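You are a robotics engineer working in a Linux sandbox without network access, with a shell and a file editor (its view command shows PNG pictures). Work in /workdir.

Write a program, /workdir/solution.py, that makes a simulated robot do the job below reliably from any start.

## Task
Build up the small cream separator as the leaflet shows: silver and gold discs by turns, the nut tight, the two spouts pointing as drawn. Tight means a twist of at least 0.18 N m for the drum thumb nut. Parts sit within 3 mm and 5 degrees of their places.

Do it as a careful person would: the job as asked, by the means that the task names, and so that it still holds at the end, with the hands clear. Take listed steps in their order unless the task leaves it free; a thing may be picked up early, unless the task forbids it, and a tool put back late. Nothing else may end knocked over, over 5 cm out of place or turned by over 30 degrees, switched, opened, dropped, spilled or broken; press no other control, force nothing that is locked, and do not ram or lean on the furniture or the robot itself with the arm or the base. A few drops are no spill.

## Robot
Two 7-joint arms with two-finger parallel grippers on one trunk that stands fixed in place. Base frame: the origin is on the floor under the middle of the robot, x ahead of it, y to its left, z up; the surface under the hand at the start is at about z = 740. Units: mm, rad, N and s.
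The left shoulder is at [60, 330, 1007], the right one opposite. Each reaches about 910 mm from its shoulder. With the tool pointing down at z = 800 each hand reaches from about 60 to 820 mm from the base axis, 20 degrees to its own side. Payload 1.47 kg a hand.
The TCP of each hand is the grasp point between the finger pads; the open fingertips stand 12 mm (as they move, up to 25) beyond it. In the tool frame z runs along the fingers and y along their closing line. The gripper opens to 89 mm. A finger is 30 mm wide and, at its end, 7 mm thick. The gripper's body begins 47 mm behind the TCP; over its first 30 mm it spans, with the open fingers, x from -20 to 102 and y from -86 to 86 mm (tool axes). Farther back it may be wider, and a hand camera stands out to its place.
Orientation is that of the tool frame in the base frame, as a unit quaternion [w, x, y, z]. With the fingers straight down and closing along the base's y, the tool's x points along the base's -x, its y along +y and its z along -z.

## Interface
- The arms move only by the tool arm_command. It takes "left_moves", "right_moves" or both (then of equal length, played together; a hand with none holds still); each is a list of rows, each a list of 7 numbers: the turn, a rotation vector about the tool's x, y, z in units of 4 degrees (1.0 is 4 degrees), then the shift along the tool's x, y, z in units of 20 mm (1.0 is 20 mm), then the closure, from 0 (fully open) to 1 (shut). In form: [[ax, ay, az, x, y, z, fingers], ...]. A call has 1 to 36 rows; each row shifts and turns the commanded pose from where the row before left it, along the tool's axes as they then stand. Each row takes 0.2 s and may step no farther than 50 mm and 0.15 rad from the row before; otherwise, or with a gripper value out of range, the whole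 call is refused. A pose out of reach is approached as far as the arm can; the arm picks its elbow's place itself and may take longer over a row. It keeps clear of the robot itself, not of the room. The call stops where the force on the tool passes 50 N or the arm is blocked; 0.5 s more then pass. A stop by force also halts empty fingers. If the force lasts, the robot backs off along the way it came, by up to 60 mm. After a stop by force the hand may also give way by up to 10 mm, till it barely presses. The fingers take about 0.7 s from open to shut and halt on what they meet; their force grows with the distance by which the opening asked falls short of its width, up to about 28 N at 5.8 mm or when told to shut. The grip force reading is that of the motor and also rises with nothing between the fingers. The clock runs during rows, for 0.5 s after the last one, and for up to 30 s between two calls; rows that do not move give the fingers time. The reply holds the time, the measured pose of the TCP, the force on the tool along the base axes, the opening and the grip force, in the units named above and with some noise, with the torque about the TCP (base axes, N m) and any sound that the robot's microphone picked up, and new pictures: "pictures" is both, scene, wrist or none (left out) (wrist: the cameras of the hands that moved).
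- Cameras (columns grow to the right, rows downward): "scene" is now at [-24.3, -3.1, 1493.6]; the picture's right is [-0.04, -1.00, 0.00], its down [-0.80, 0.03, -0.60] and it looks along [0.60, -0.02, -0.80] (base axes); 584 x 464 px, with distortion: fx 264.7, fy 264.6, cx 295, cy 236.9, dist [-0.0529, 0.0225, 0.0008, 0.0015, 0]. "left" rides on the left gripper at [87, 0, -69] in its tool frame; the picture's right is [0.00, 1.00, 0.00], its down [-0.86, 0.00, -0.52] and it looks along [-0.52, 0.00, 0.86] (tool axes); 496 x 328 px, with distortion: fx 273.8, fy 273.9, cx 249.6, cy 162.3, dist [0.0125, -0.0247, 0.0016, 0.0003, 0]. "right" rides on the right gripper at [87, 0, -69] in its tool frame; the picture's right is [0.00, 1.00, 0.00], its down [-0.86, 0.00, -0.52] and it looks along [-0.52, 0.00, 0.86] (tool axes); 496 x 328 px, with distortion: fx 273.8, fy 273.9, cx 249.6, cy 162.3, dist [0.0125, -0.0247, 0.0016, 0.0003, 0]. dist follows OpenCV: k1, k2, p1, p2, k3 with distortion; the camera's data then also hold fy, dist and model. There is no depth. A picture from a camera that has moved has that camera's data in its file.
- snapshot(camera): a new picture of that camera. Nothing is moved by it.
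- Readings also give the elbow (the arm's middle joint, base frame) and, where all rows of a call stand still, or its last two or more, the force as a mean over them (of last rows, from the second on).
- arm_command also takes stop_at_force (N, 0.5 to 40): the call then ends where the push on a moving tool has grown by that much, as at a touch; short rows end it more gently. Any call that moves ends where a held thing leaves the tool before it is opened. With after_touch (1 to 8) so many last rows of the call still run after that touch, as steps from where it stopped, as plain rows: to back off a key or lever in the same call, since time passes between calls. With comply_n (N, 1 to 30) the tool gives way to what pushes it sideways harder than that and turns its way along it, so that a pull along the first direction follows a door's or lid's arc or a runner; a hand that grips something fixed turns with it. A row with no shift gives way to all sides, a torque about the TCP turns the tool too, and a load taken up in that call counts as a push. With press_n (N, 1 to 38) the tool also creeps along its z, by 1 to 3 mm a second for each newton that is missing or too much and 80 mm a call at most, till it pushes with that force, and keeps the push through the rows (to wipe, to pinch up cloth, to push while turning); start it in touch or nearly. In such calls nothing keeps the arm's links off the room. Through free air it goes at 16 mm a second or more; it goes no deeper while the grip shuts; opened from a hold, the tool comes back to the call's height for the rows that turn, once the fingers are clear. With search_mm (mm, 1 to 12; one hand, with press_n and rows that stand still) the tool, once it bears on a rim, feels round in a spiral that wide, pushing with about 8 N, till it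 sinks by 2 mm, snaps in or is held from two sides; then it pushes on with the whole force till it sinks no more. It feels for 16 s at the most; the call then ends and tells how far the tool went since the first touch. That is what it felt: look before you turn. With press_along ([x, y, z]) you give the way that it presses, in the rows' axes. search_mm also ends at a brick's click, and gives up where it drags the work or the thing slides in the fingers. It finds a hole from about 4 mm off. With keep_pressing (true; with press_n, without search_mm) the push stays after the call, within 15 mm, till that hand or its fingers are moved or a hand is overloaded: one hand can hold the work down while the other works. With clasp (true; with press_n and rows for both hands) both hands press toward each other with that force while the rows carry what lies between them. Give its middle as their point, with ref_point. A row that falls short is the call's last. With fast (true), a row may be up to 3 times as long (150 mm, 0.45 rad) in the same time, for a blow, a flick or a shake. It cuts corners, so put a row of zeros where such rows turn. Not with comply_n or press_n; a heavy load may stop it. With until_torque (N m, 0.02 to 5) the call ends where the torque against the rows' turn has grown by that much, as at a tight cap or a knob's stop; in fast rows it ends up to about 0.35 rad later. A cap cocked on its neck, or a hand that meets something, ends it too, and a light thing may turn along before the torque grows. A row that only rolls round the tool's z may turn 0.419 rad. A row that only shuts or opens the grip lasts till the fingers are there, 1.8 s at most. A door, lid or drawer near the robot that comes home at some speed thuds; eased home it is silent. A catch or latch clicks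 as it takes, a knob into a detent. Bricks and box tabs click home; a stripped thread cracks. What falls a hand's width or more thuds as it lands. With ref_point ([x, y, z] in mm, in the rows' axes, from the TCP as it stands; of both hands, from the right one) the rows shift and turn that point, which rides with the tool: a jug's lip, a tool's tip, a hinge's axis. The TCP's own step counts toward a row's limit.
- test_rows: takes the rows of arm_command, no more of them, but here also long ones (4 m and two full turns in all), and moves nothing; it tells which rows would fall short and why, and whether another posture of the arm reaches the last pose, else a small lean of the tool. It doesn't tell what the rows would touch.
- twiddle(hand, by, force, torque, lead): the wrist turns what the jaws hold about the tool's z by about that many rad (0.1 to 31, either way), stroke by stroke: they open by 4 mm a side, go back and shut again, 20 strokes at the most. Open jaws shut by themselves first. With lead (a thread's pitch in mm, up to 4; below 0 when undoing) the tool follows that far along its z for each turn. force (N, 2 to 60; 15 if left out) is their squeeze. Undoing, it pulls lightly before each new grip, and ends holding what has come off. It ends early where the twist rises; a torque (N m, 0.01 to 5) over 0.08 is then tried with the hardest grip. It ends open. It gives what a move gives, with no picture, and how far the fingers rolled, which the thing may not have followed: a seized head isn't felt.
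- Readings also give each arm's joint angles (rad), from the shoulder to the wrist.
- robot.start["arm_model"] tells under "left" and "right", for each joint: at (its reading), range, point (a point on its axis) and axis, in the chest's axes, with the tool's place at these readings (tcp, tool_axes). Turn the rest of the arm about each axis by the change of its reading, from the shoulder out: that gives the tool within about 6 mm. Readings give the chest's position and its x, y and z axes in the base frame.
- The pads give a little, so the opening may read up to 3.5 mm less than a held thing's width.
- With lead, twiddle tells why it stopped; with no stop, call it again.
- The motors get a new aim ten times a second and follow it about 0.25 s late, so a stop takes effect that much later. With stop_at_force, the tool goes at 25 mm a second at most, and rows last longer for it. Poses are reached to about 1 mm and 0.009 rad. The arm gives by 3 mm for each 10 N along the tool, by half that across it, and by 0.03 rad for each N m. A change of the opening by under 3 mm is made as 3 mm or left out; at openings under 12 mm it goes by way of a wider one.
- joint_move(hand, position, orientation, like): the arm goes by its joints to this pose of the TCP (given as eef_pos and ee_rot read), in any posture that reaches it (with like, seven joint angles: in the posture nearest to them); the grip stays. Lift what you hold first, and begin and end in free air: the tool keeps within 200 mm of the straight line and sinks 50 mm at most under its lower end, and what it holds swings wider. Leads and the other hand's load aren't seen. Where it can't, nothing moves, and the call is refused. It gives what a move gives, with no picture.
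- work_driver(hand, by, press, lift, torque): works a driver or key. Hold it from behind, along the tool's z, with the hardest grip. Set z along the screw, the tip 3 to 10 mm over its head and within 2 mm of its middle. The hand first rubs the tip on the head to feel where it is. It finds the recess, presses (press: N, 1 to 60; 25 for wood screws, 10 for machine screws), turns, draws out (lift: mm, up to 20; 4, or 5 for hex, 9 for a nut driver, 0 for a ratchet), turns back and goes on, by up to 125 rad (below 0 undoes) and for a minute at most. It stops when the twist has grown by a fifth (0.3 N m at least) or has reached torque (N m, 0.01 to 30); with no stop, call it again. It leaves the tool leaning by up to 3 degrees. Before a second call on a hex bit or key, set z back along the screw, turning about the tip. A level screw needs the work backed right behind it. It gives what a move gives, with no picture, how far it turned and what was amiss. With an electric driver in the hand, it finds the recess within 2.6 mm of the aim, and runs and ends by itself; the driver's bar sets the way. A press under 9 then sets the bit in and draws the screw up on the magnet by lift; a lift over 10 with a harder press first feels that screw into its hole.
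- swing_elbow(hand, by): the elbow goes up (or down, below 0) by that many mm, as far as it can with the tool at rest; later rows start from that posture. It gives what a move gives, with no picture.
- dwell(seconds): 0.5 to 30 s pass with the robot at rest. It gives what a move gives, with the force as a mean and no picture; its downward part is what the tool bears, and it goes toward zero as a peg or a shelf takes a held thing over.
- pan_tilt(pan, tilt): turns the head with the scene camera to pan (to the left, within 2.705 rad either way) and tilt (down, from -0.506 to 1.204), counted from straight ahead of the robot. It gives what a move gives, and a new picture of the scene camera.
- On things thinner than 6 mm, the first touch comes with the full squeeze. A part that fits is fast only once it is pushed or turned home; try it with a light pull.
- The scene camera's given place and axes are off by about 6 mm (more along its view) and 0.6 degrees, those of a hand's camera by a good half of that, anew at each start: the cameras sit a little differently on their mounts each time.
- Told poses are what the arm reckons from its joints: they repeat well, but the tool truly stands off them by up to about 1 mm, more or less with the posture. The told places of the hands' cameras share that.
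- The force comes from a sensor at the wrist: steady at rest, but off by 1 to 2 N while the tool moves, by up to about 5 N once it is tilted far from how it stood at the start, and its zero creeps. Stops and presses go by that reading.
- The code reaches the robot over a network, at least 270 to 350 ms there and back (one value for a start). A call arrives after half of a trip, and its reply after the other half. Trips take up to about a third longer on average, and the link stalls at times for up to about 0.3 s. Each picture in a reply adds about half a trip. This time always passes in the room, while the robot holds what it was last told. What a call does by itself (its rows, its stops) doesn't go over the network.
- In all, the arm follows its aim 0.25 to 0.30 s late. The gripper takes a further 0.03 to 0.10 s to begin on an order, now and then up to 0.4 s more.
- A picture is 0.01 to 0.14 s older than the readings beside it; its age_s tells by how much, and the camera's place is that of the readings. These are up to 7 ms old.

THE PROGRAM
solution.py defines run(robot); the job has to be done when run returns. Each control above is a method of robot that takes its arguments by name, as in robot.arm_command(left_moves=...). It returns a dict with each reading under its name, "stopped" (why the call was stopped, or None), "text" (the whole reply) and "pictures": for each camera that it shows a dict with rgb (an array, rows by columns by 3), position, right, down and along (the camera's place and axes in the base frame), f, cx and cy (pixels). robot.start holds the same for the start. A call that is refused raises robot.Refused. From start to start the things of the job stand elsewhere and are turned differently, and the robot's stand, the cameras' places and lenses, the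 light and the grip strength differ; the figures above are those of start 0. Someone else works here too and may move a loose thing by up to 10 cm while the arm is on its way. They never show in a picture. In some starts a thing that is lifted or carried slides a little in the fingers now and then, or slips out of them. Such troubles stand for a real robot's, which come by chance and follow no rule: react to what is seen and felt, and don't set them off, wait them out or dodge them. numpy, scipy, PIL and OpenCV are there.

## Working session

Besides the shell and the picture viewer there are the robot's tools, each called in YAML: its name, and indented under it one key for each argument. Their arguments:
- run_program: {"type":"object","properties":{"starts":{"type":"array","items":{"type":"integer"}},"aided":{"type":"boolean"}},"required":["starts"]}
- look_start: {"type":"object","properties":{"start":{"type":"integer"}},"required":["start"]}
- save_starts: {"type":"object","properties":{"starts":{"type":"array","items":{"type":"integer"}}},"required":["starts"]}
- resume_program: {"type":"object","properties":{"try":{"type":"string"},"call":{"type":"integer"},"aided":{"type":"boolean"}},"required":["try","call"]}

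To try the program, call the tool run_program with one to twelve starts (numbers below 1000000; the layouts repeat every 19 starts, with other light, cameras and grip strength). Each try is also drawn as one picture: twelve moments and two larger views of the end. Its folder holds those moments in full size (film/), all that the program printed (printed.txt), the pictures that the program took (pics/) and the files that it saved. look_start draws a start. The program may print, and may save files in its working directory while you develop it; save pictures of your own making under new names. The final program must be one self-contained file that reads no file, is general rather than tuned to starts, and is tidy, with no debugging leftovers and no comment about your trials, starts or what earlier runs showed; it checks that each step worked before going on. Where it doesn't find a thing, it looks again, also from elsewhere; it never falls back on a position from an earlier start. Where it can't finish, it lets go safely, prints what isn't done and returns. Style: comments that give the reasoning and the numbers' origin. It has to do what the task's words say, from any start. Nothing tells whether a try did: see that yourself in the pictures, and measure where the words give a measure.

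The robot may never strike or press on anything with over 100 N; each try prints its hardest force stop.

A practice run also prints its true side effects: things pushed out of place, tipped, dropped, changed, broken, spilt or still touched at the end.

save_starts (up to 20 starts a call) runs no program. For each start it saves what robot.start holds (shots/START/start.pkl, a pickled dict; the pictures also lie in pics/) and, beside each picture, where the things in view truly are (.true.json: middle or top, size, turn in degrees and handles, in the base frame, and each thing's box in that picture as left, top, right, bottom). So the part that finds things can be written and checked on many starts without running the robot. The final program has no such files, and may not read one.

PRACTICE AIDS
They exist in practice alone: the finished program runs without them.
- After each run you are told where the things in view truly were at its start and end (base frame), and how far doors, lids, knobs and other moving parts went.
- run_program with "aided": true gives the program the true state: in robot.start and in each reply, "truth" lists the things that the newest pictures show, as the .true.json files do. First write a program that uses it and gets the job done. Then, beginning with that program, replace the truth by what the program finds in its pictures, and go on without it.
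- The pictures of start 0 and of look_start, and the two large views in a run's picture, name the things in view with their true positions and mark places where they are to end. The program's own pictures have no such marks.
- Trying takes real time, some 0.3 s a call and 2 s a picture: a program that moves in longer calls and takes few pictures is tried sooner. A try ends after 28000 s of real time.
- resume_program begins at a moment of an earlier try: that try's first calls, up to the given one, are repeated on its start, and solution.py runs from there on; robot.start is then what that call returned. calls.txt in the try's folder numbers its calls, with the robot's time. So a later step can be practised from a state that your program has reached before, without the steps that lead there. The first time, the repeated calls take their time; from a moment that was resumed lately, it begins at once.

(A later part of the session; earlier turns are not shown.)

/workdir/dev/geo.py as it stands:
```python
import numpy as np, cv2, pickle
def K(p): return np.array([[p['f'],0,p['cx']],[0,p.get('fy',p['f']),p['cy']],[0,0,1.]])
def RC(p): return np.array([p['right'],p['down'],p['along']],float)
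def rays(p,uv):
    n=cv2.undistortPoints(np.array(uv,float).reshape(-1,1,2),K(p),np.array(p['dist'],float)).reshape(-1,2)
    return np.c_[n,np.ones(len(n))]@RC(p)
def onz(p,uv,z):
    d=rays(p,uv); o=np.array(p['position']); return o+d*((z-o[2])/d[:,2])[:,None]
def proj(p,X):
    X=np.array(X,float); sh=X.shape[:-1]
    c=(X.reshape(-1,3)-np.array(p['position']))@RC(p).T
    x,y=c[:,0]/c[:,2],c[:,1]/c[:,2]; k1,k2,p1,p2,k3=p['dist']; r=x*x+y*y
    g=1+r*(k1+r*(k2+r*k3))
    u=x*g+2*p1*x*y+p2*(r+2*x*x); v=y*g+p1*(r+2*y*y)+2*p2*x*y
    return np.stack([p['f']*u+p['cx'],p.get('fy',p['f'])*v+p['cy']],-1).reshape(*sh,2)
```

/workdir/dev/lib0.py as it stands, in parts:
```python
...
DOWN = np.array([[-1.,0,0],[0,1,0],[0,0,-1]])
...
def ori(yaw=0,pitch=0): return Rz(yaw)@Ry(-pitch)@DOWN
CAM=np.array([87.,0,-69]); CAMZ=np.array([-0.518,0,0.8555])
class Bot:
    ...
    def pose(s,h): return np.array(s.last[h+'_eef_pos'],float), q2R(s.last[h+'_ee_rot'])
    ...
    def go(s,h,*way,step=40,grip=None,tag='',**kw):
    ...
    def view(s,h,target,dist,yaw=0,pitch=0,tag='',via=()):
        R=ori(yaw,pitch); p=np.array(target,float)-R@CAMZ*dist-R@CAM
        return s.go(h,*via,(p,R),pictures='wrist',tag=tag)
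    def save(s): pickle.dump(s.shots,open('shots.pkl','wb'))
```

run_program:
  starts: [0]

```text
start 0: the program ran to its end; ended at 24 s after 10 calls; force stops 0; side effects: none; picture: runs/003_start0/film.png
truly, at the start (base frame, mm): drum base middle [410.0, 112.0, 779.0], turned 74.0 degrees; cone disc middle [485.0, 314.0, 771.0], turned -110.0 degrees; cone disc middle [431.0, 426.0, 771.0], turned -110.0 degrees; cone disc middle [372.0, 261.0, 771.0], turned -110.0 degrees; cone disc middle [455.0, 231.0, 771.0], turned -110.0 degrees; cone disc middle [402.0, 343.0, 771.0], turned -110.0 degrees; top disc middle [514.0, 396.0, 775.0], turned -110.0 degrees; drum hood middle [409.0, -40.0, 770.0], turned -78.0 degrees; milk spout middle [408.0, -219.0, 759.0], turned -87.0 degrees; cream spout middle [589.0, -114.0, 760.0], turned 176.0 degrees; float chamber middle [492.0, -398.0, 762.0], turned -10.0 degrees; float middle [641.0, -352.0, 752.0], turned 78.0 degrees; milk tank middle [798.0, 233.0, 794.0], turned 46.0 degrees; drum thumb nut middle [525.0, 149.0, 746.0], turned -61.0 degrees; peg board middle [443.0, 328.0, 760.0], turned -110.0 degrees; separator stand crank middle [652.0, 0.0, 781.0], turned to 0.0 degrees (shut 0.0, open 360.0)
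truly, at the end (base frame, mm): drum base middle [410.0, 112.0, 779.0], turned 74.0 degrees; cone disc middle [485.0, 314.0, 771.0], turned -110.0 degrees; cone disc middle [431.0, 426.0, 771.0], turned -110.0 degrees; cone disc middle [372.0, 261.0, 771.0], turned -110.0 degrees; cone disc middle [455.0, 231.0, 771.0], turned -110.0 degrees; cone disc middle [402.0, 343.0, 771.0], turned -110.0 degrees; top disc middle [514.0, 396.0, 775.0], turned -110.0 degrees; drum hood middle [409.0, -40.0, 770.0], turned -78.0 degrees; milk spout middle [408.0, -219.0, 759.0], turned -87.0 degrees; cream spout middle [589.0, -114.0, 760.0], turned 176.0 degrees; float chamber middle [492.0, -398.0, 762.0], turned -10.0 degrees; float middle [641.0, -352.0, 752.0], turned 78.0 degrees; milk tank middle [798.0, 233.0, 794.0], turned 46.0 degrees; drum thumb nut middle [525.0, 149.0, 746.0], turned -61.0 degrees; separator leaflet middle [840.0, -218.0, 873.0], turned -90.0 degrees; peg board middle [443.0, 328.0, 760.0], turned -110.0 degrees
truly, parts that move: separator stand crank turns from 0 (shut) to 360 (open) degrees: 0 at the start, 0 to 0 on the way, 0 at the end
leaf right at [ 661.5 -220.4 1024.6] err [ 0.5 -0.4 -0.3] F [0.1, 0.4, -0.8] gap 88.7 t 2.7
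leaf0 right at [ 818.4 -103.8 1015.4] err [-22.9 -13.8   0.5] F [-0.1, 0.0, -0.4] gap 88.7 t 5.9
leaf1 right at [ 841.3 -218.8 1014.9] err [-0.   1.2 -0. ] F [0.0, 0.3, -0.5] gap 88.7 t 8.3
leaf2 right at [ 841.9 -346.6 1016.7] err [0.6 3.4 1.8] F [-0.2, 1.6, -0.5] gap 88.7 t 10.1
leaf3 right at [ 792.2 -354.6  938.5] err [ 0.4 -4.6  0.1] F [0.0, 0.2, -0.3] gap 88.7 t 12.5
leaf4 right at [ 791.8 -220.6  937.6] err [-0.  -0.6 -0.8] F [0.0, 0.1, -0.5] gap 88.7 t 15.1
leaf5 right at [791.5 -90.  937.7] err [-0.3  0.  -0.7] F [-0.2, 0.4, -0.4] gap 88.7 t 17.1
leaf6 right at [748.8 -89.  883.8] err [1.3 1.  0.9] F [-0.1, 0.4, -0.5] gap 88.7 t 19.4
leaf7 right at [ 746.8 -220.8  883.2] err [-0.7 -0.8  0.3] F [-0.3, 0.4, -0.2] gap 88.7 t 21.5
leaf8 right at [ 747.8 -348.   883.1] err [0.3 2.  0.2] F [-0.4, 0.7, -0.1] gap 88.7 t 23.3
```

```bash
cd /workdir; ls -R runs/003_start0 | head -60; cat runs/003_start0/calls.txt | cut -c1-200 | head -5; cat > dev/leaf.py <<'E'
from geo import *
from PIL import Image
import sys
sh=pickle.load(open(sys.argv[1]+'/shots.pkl','rb'))
ims=[cv2.resize(np.rot90(s['pic']['rgb'],2),None,fx=1.6,fy=1.6,interpolation=cv2.INTER_CUBIC) for s in sh]
Image.fromarray(cv2.resize(np.rot90(sh[0]['pic']['rgb'],2),None,fx=3,fy=3,interpolation=cv2.INTER_CUBIC)).save('../tmp/a.png')
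Image.fromarray(np.vstack([np.hstack([ims[1],ims[3]]),np.hstack([ims[6],ims[4]]),np.hstack([ims[7],ims[9]])])).save('../tmp/b.png')
E
cd dev; python3 leaf.py ../runs/003_start0
```

```text
runs/003_start0:
calls.txt
film
film.png
pics
printed.txt
shots.pkl
solution.py

runs/003_start0/film:
00_0s.png
01_0s.png
02_6s.png
03_6s.png
04_6s.png
05_13s.png
06_13s.png
07_19s.png
08_19s.png
09_19s.png
10_24s.png
11_24s.png

runs/003_start0/pics:
000_left.json
000_left.png
000_right.json
000_right.png
000_scene.json
000_scene.png
001_right.json
001_right.png
002_right.json
002_right.png
004_right.json
004_right.png
005_right.json
005_right.png
006_right.json
006_right.png
008_right.json
008_right.png
009_right.json
009_right.png
010_right.json
010_right.png
012_right.json
012_right.png
013_right.json
013_right.png
1 2.7 s arm_command
2 5.9 s arm_command
3 8.3 s arm_command
4 10.1 s arm_command
5 12.5 s arm_command
```

View /workdir/tmp/a.png

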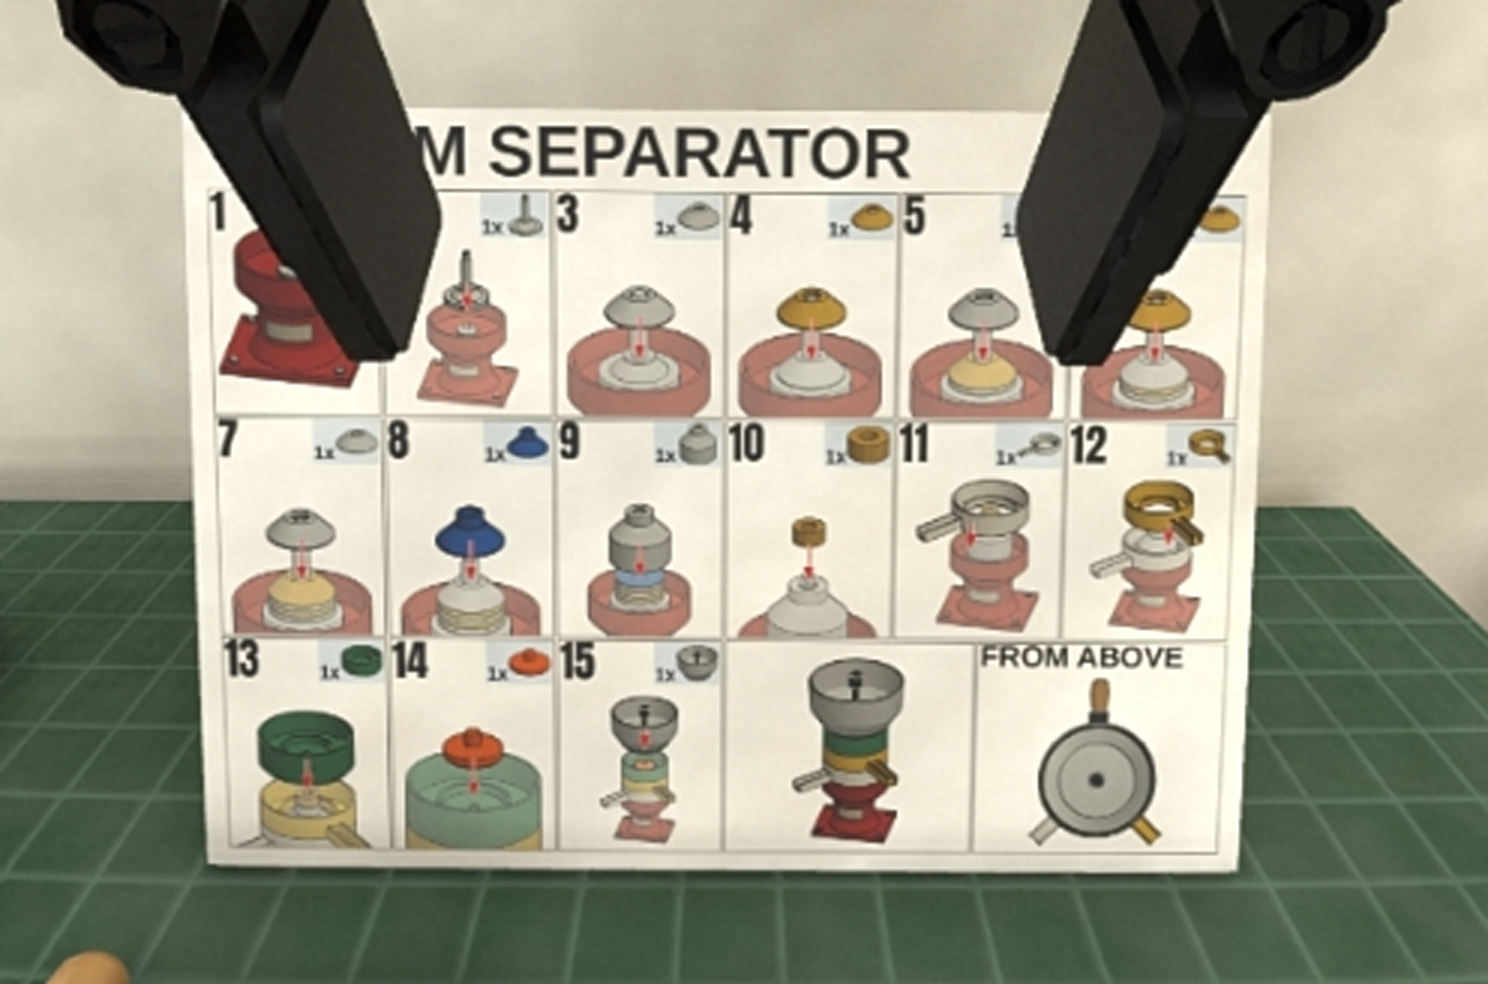

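View /workdir/tmp/b.png

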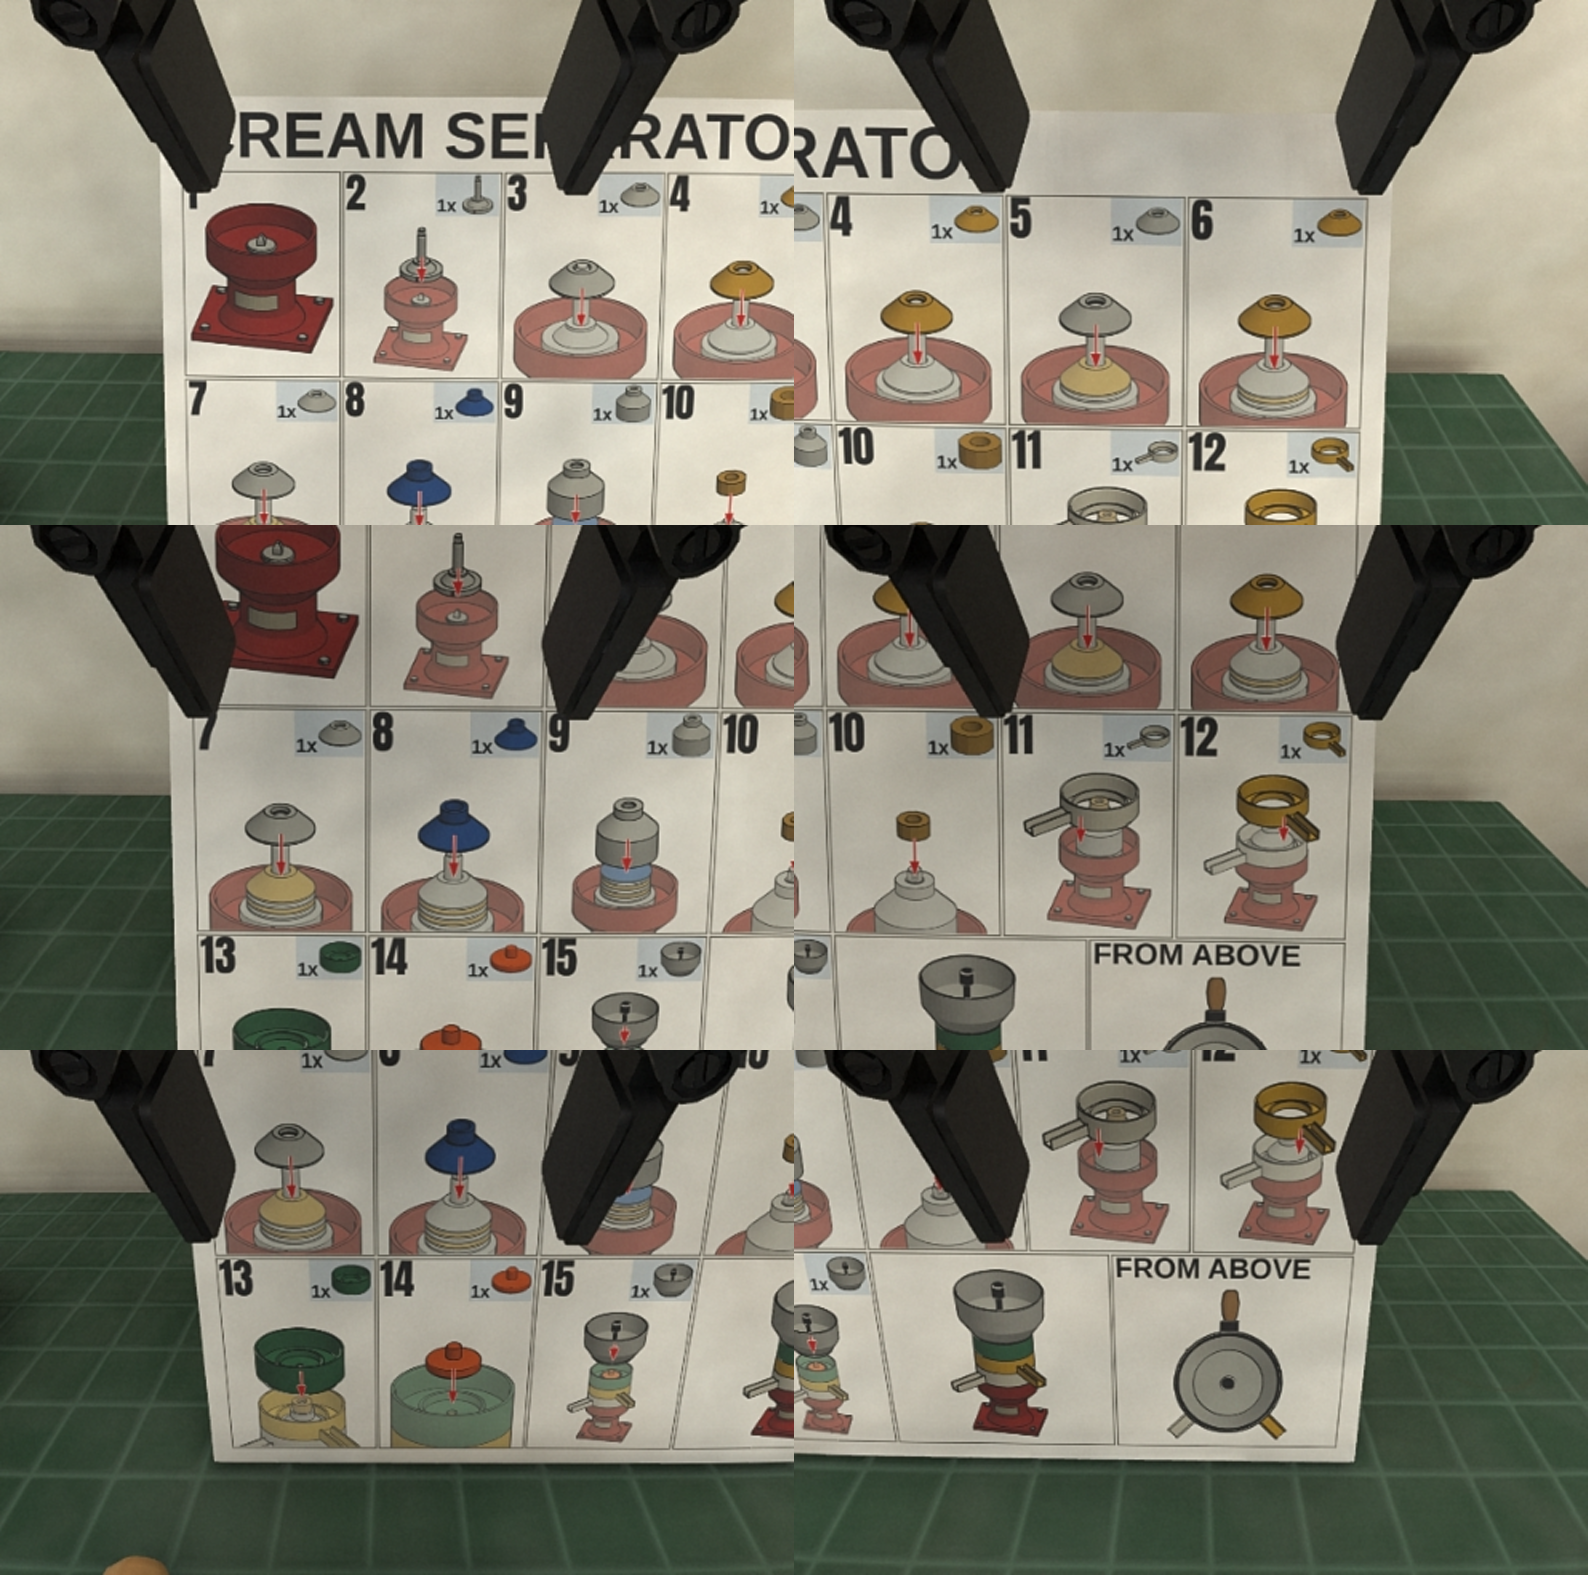

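```bash
cd /workdir; cat > dev/e2.py <<'E'
def run(robot):
    b=Bot(robot)
    def up(h,z=960):
        p,R=b.pose(h); return ([p[0],p[1],max(p[2],z)],R)
    def look(h,name,t,views):
        first=True
        for d,yaw,pitch in views:
            R=ori(yaw,pitch); p=np.array(t,float)-R@CAMZ*d-R@CAM
            via=[up(h),([p[0],p[1],max(960,p[2])],R)] if first else []
            b.view(h,t,d,yaw,pitch,tag=name,via=via); first=False
    try:
        look('right','stand',(550,0,850),[(150,0,-28),(150,0,0),(170,0,25),(150,70,0),(200,70,25)])
        look('right','hood',(409,-40,790),[(150,0,-28),(140,0,0),(170,60,25)])
        look('right','milk',(408,-200,770),[(190,0,-28),(170,0,0),(190,60,20)])
        look('right','cream',(610,-116,770),[(220,0,-28),(220,60,10)])
        look('right','chamber',(492,-398,775),[(160,0,-28),(150,0,0),(180,0,30)])
        look('right','float',(641,-352,755),[(150,0,-20),(140,0,0),(160,0,30)])
        b.go('right',up('right'),([400,-350,1000],DOWN))
        look('left','base',(410,112,800),[(150,0,-28),(140,0,0),(140,-70,0),(160,-40,25)])
        look('left','nut',(525,149,750),[(150,0,-20),(130,0,0),(180,0,20)])
        look('left','silver',(402,343,775),[(150,0,-28),(130,0,0),(160,0,30)])
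        look('left','gold',(455,231,775),[(150,0,-28),(130,0,0)])
        look('left','top',(514,396,780),[(150,0,-28),(130,0,0),(160,0,30)])
        look('left','tank',(798,233,830),[(220,0,-10),(200,0,10),(230,0,45)])
    finally:
        b.save()
E
cat dev/lib0.py dev/e2.py > solution.py
cat > dev/sheet.py <<'E'
import pickle,sys,numpy as np,cv2
from PIL import Image
# usage: sheet.py run out sel(comma tags or idx) [scale] [cols] [crop]
sh=pickle.load(open(sys.argv[1]+'/shots.pkl','rb'))
sel=sys.argv[3].split(','); sc=float(sys.argv[4]) if len(sys.argv)>4 else 1.5
cols=int(sys.argv[5]) if len(sys.argv)>5 else 2
crop=[int(v) for v in sys.argv[6].split(',')] if len(sys.argv)>6 else None
ims=[]
for i,s in enumerate(sh):
    if s['tag'] in sel or str(i) in sel or sel==['all']:
        im=s['pic']['rgb']
        if crop: im=im[crop[1]:crop[3],crop[0]:crop[2]]
        if s['cam']!='scene': im=np.rot90(im,2)
        im=cv2.resize(im,None,fx=sc,fy=sc,interpolation=cv2.INTER_CUBIC)
        cv2.putText(im,f"{i} {s['tag']}",(3,16),0,.55,(255,0,255),2); ims.append(im)
H=max(i.shape[0] for i in ims);W=max(i.shape[1] for i in ims)
ims=[np.pad(i,((0,H-i.shape[0]),(0,W-i.shape[1]),(0,0))) for i in ims]
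while len(ims)%cols: ims.append(ims[0]*0)
Image.fromarray(np.vstack([np.hstack(ims[i:i+cols]) for i in range(0,len(ims),cols)])).save(sys.argv[2])
E
```

```text
(no output)
```

run_program:
  starts: [0]

```text
start 0: the program ran to its end; ended at 102 s after 38 calls; force stops 0; side effects: none; picture: runs/004_start0/film.png
truly, at the start (base frame, mm): drum base middle [410.0, 112.0, 779.0], turned 74.0 degrees; cone disc middle [485.0, 314.0, 771.0], turned -110.0 degrees; cone disc middle [431.0, 426.0, 771.0], turned -110.0 degrees; cone disc middle [372.0, 261.0, 771.0], turned -110.0 degrees; cone disc middle [455.0, 231.0, 771.0], turned -110.0 degrees; cone disc middle [402.0, 343.0, 771.0], turned -110.0 degrees; top disc middle [514.0, 396.0, 775.0], turned -110.0 degrees; drum hood middle [409.0, -40.0, 770.0], turned -78.0 degrees; milk spout middle [408.0, -219.0, 759.0], turned -87.0 degrees; cream spout middle [589.0, -114.0, 760.0], turned 176.0 degrees; float chamber middle [492.0, -398.0, 762.0], turned -10.0 degrees; float middle [641.0, -352.0, 752.0], turned 78.0 degrees; milk tank middle [798.0, 233.0, 794.0], turned 46.0 degrees; drum thumb nut middle [525.0, 149.0, 746.0], turned -61.0 degrees; peg board middle [443.0, 328.0, 760.0], turned -110.0 degrees; separator stand crank middle [652.0, 0.0, 781.0], turned to 0.0 degrees (shut 0.0, open 360.0)
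truly, at the end (base frame, mm): drum base middle [410.0, 112.0, 779.0], turned 74.0 degrees; drum hood middle [409.0, -40.0, 770.0], turned -78.0 degrees; milk spout middle [408.0, -219.0, 759.0], turned -87.0 degrees; cream spout middle [589.0, -114.0, 760.0], turned 176.0 degrees; float chamber middle [492.0, -398.0, 762.0], turned -10.0 degrees; float middle [641.0, -352.0, 752.0], turned 78.0 degrees; milk tank middle [798.0, 233.0, 794.0], turned 46.0 degrees; drum thumb nut middle [525.0, 149.0, 746.0], turned -61.0 degrees; separator stand crank middle [652.0, 0.0, 781.0], turned to 0.0 degrees (shut 0.0, open 360.0); peg board middle [443.0, 328.0, 760.0], turned -110.0 degrees
truly, parts that move: separator stand crank turns from 0 (shut) to 360 (open) degrees: 0 at the start, 0 to 0 on the way, 0 at the end
.6] F [-0.2, 0.2, 0.0] gap 88.7 t 29.9
cream right at [ 614.7 -129.5  959.8] err [-27.5 -13.5  71.9] F [-0.1, -1.0, 0.3] gap 88.7 t 33.8
cream right at [ 588.3 -153.7  888.7] err [1.9 3.2 6. ] F [-0.2, 0.1, -0.5] gap 88.7 t 36.7
chamber right at [ 526.6 -398.4  834.5] err [-0.9 -0.4  1.5] F [-0.4, -0.3, 0.6] gap 88.7 t 40.7
chamber right at [ 500.7 -398.2  834.8] err [-0.6 -0.2  0.5] F [-0.1, -0.2, 0.0] gap 88.7 t 42.5
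chamber right at [ 444.5 -397.7  845.4] err [ 0.4  0.3 -0.1] F [0.4, 0.5, -0.1] gap 88.7 t 44.6
float right at [ 663.1 -352.2  960.2] err [ -6.9  -0.2 152.6] F [-0.1, 0.2, 0.3] gap 88.7 t 48.0
float right at [ 656.4 -355.5  805.4] err [ 0.9 -3.5 -0.4] F [-0.2, 0.1, 0.0] gap 88.7 t 50.9
float right at [ 610.9 -351.2  815.2] err [ 0.3  0.8 -0.6] F [0.1, 0.4, -0.4] gap 88.7 t 53.7
 right at [ 398.5 -350.   999.7] err [-1.5  0.  -0.3] F [-0.7, -0.1, -0.3] gap 88.7 t 56.7
base left at [445.9 113.  847.7] err [-0.2  1.  -0.3] F [0.1, 1.0, 0.7] gap 88.7 t 60.0
base left at [424.5 111.2 851. ] err [ 0.  -0.8  0.2] F [-0.1, 0.0, 0.0] gap 88.7 t 62.0
base left at [414.9  98.4 850.3] err [-0.1  0.  -0.5] F [0.0, 0.2, 0.0] gap 88.7 t 65.0
base left at [391.1 128.2 863.8] err [0.2 0.2 0.5] F [-0.6, 0.0, -0.5] gap 88.7 t 67.5
nut left at [553.6 148.8 802.8] err [-0.4 -0.2  0.2] F [-0.3, 0.6, 0.4] gap 88.7 t 71.5
nut left at [545.8 149.3 792.5] err [1.1 0.3 0.3] F [0.0, 0.4, 0.1] gap 88.7 t 73.1
nut left at [489.9 149.  827.6] err [-0.2  0.  -0.1] F [0.3, -0.7, -0.3] gap 88.7 t 74.8
silver left at [437.7 343.1 822.9] err [-0.4  0.1 -0.1] F [0.1, 1.1, 0.6] gap 88.7 t 78.8
silver left at [421.6 342.4 817. ] err [-0.1 -0.6 -0.2] F [-0.2, 0.1, -0.1] gap 88.7 t 80.7
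silver left at [371.7 343.1 836.1] err [0.1 0.1 0.3] F [-0.1, -0.1, -0.3] gap 88.7 t 83.5
gold left at [371.8 343.1 836.2] err [-119.3  112.1   13.2] F [-0.2, -0.4, -0.4] gap 88.7 t 84.7
gold left at [476.2 231.6 816.9] err [ 1.5  0.6 -0.3] F [0.4, 0.2, 0.3] gap 88.7 t 86.8
top left at [549.4 395.7 827.2] err [-0.7 -0.3 -0.8] F [0.0, 0.5, 0.8] gap 88.7 t 90.5
top left at [534.6 395.4 822.8] err [ 0.9 -0.6  0.6] F [0.2, 0.0, 0.1] gap 88.7 t 92.4
top left at [482.8 396.2 840.3] err [-0.8  0.2 -0.5] F [0.1, -0.5, -0.7] gap 88.7 t 94.4
tank left at [736.1 264.4 960.1] err [-56.1  31.4   8. ] F [0.0, 0.0, 0.2] gap 88.7 t 98.0
tank left at [763.9 232.1 928.2] err [-0.  -0.9  0.5] F [0.1, -0.3, -0.3] gap 88.7 t 99.6
tank left at [684.4 234.  897.1] err [-0.5  1.  -0.5] F [0.0, -0.5, -1.0] gap 88.7 t 101.8
```

```bash
cd /workdir; head -22 runs/004_start0/printed.txt | cut -c1-250; grep STOP runs/004_start0/printed.txt | cut -c1-300;  python3 dev/sheet.py runs/004_start0 tmp/a.png stand,hood 1.5 2;
```

```text
stand right at [559.4 -10.7 978.4] err [-26.7 -10.7  80.4] F [-0.2, -0.3, 0.5] gap 88.7 t 2.6
stand right at [ 5.590e+02 -5.000e-01  9.107e+02] err [-0.3 -0.5  1.4] F [0.1, -0.6, 0.4] gap 88.7 t 4.6
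stand right at [ 5.167e+02 -4.000e-01  9.174e+02] err [-0.  -0.4 -1.4] F [0.1, 0.1, -0.5] gap 88.7 t 6.4
stand right at [551.6   8.6 908.9] err [-1.6 -0.1 -0.4] F [-0.4, -0.4, -0.6] gap 88.7 t 9.7
stand right at [530.6 -45.5 932.5] err [ 0.5  9.2 -3. ] F [0.1, -0.4, -0.1] gap 88.7 t 11.5
hood right at [444.4 -40.1 837.6] err [-0.7 -0.1 -0.4] F [-0.4, -0.2, 0.3] gap 88.7 t 15.9
hood right at [424.4 -40.3 840.9] err [ 0.9 -0.3  0.1] F [-0.2, -0.1, -0.2] gap 88.7 t 17.8
hood right at [391.7 -69.1 859.5] err [-0.7 -0.3  0.7] F [-0.3, -0.3, -0.3] gap 88.7 t 20.6
milk right at [ 442.  -200.3  856.8] err [ 0.2 -0.3 -1.2] F [-0.4, -0.4, 0.5] gap 88.7 t 25.1
milk right at [ 406.6 -199.2  846.5] err [-0.3  0.8  0.1] F [-0.6, 0.2, -0.1] gap 88.7 t 26.9
milk right at [ 388.5 -235.9  853.4] err [ 1.9  1.1 -0.6] F [-0.2, 0.2, 0.0] gap 88.7 t 29.9
cream right at [ 614.7 -129.5  959.8] err [-27.5 -13.5  71.9] F [-0.1, -1.0, 0.3] gap 88.7 t 33.8
cream right at [ 588.3 -153.7  888.7] err [1.9 3.2 6. ] F [-0.2, 0.1, -0.5] gap 88.7 t 36.7
chamber right at [ 526.6 -398.4  834.5] err [-0.9 -0.4  1.5] F [-0.4, -0.3, 0.6] gap 88.7 t 40.7
chamber right at [ 500.7 -398.2  834.8] err [-0.6 -0.2  0.5] F [-0.1, -0.2, 0.0] gap 88.7 t 42.5
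chamber right at [ 444.5 -397.7  845.4] err [ 0.4  0.3 -0.1] F [0.4, 0.5, -0.1] gap 88.7 t 44.6
float right at [ 663.1 -352.2  960.2] err [ -6.9  -0.2 152.6] F [-0.1, 0.2, 0.3] gap 88.7 t 48.0
float right at [ 656.4 -355.5  805.4] err [ 0.9 -3.5 -0.4] F [-0.2, 0.1, 0.0] gap 88.7 t 50.9
float right at [ 610.9 -351.2  815.2] err [ 0.3  0.8 -0.6] F [0.1, 0.4, -0.4] gap 88.7 t 53.7
 right at [ 398.5 -350.   999.7] err [-1.5  0.  -0.3] F [-0.7, -0.1, -0.3] gap 88.7 t 56.7
base left at [445.9 113.  847.7] err [-0.2  1.  -0.3] F [0.1, 1.0, 0.7] gap 88.7 t 60.0
base left at [424.5 111.2 851. ] err [ 0.  -0.8  0.2] F [-0.1, 0.0, 0.0] gap 88.7 t 62.0
```

View /workdir/tmp/a.png

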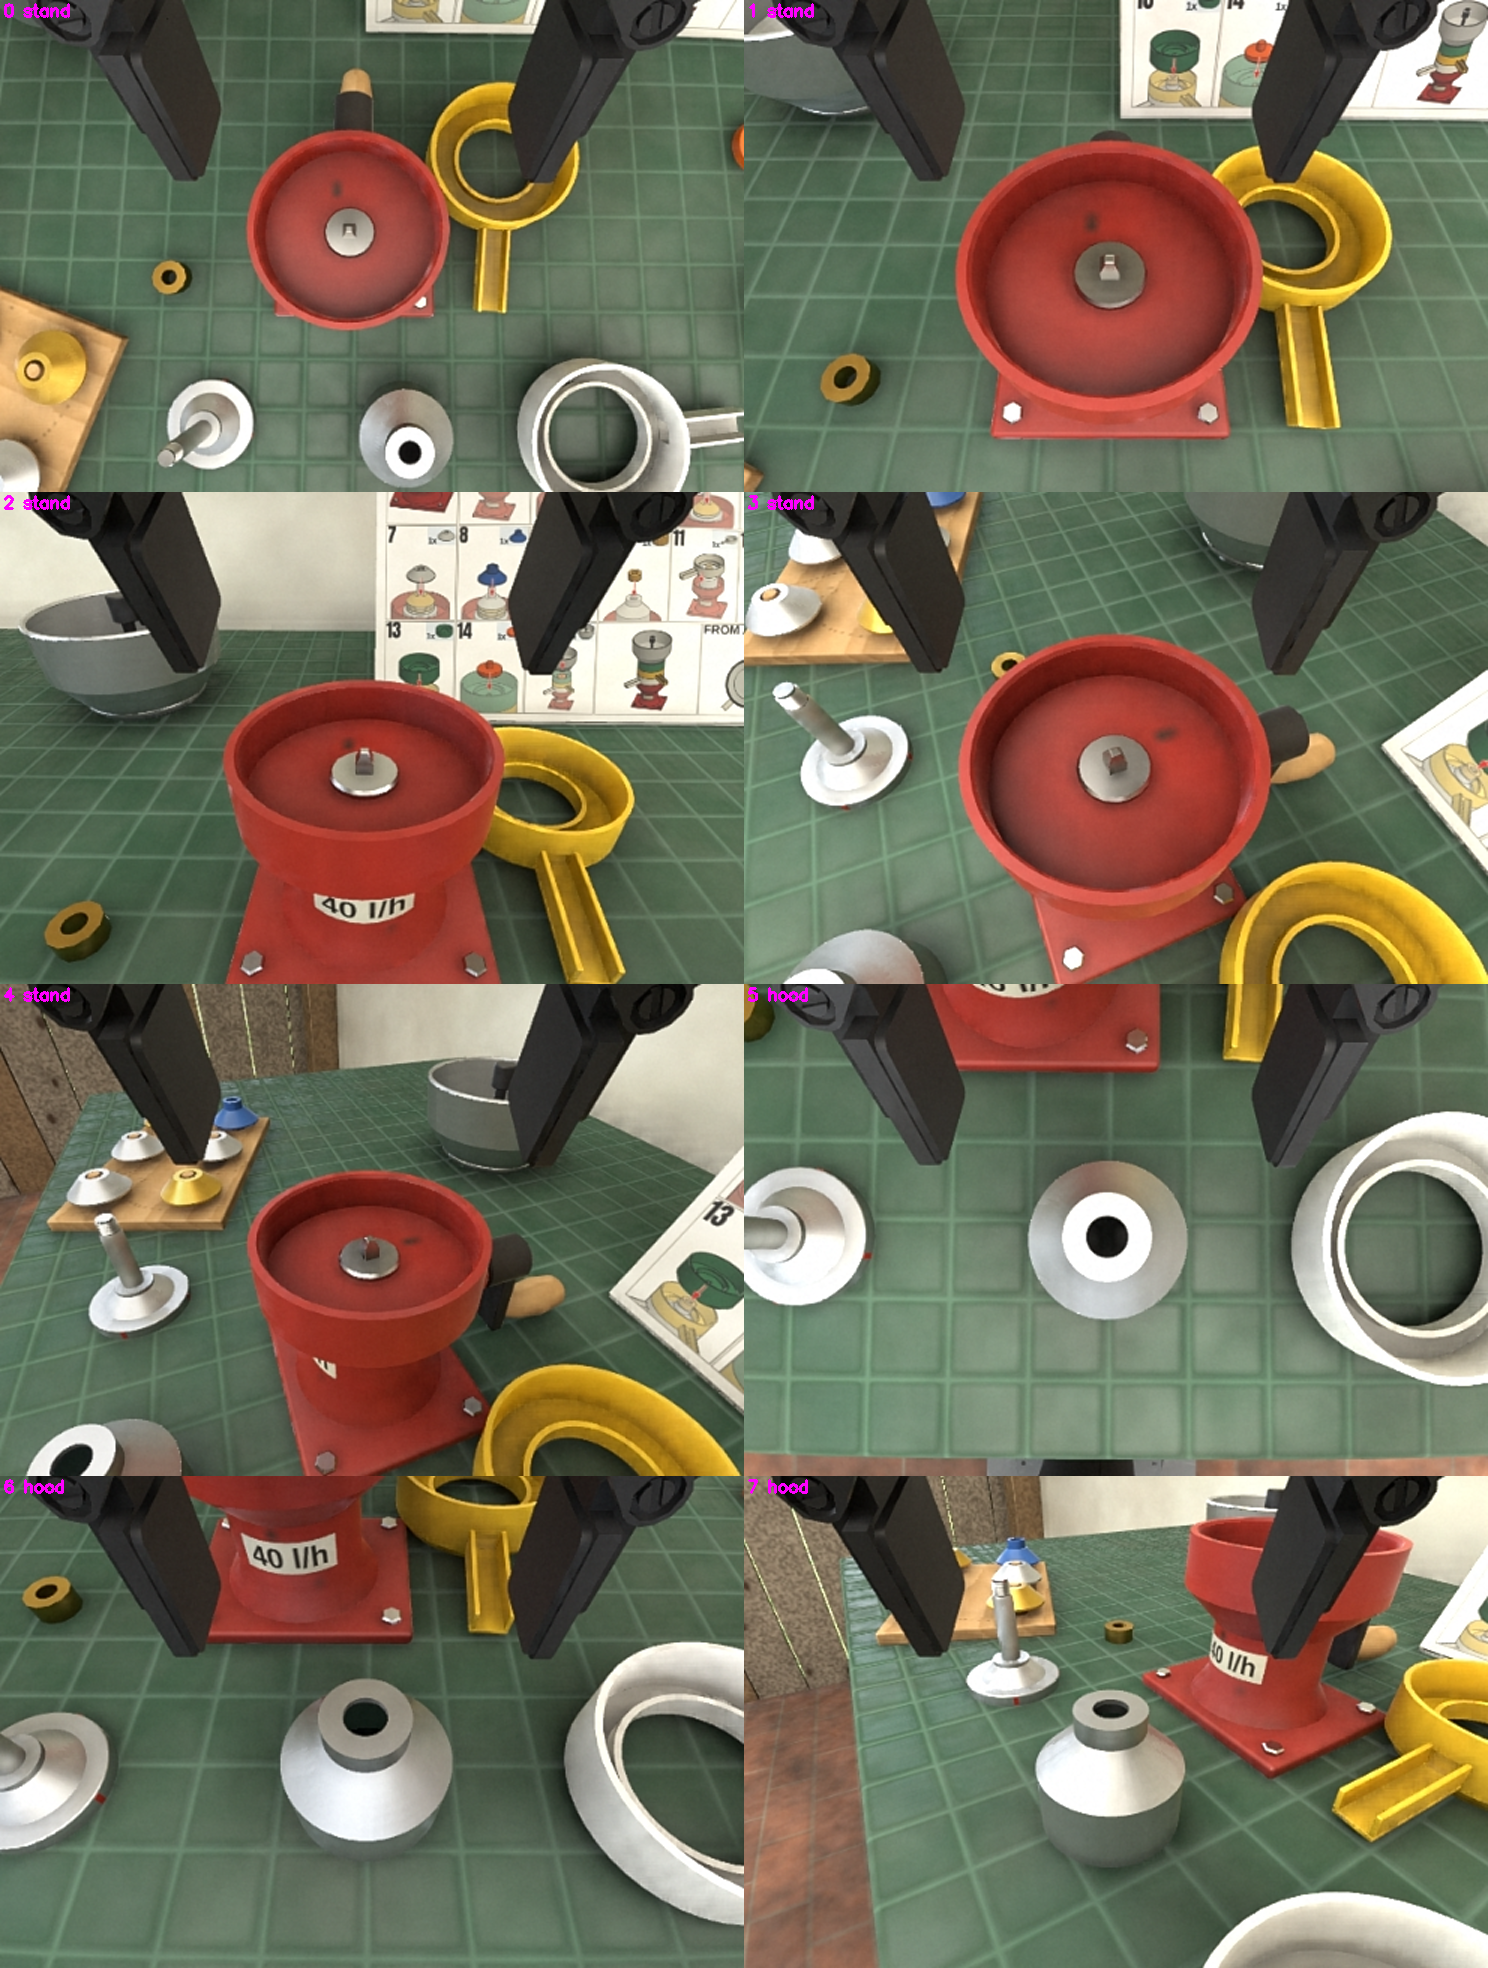

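```bash
cd /workdir; python3 dev/sheet.py runs/004_start0 tmp/a.png base,nut,silver,gold,top 2 3 120,70,376,300; python3 dev/sheet.py runs/004_start0 tmp/b.png milk,chamber,float,tank 1.3 3 50,20,446,328
```

```text
(no output)
```

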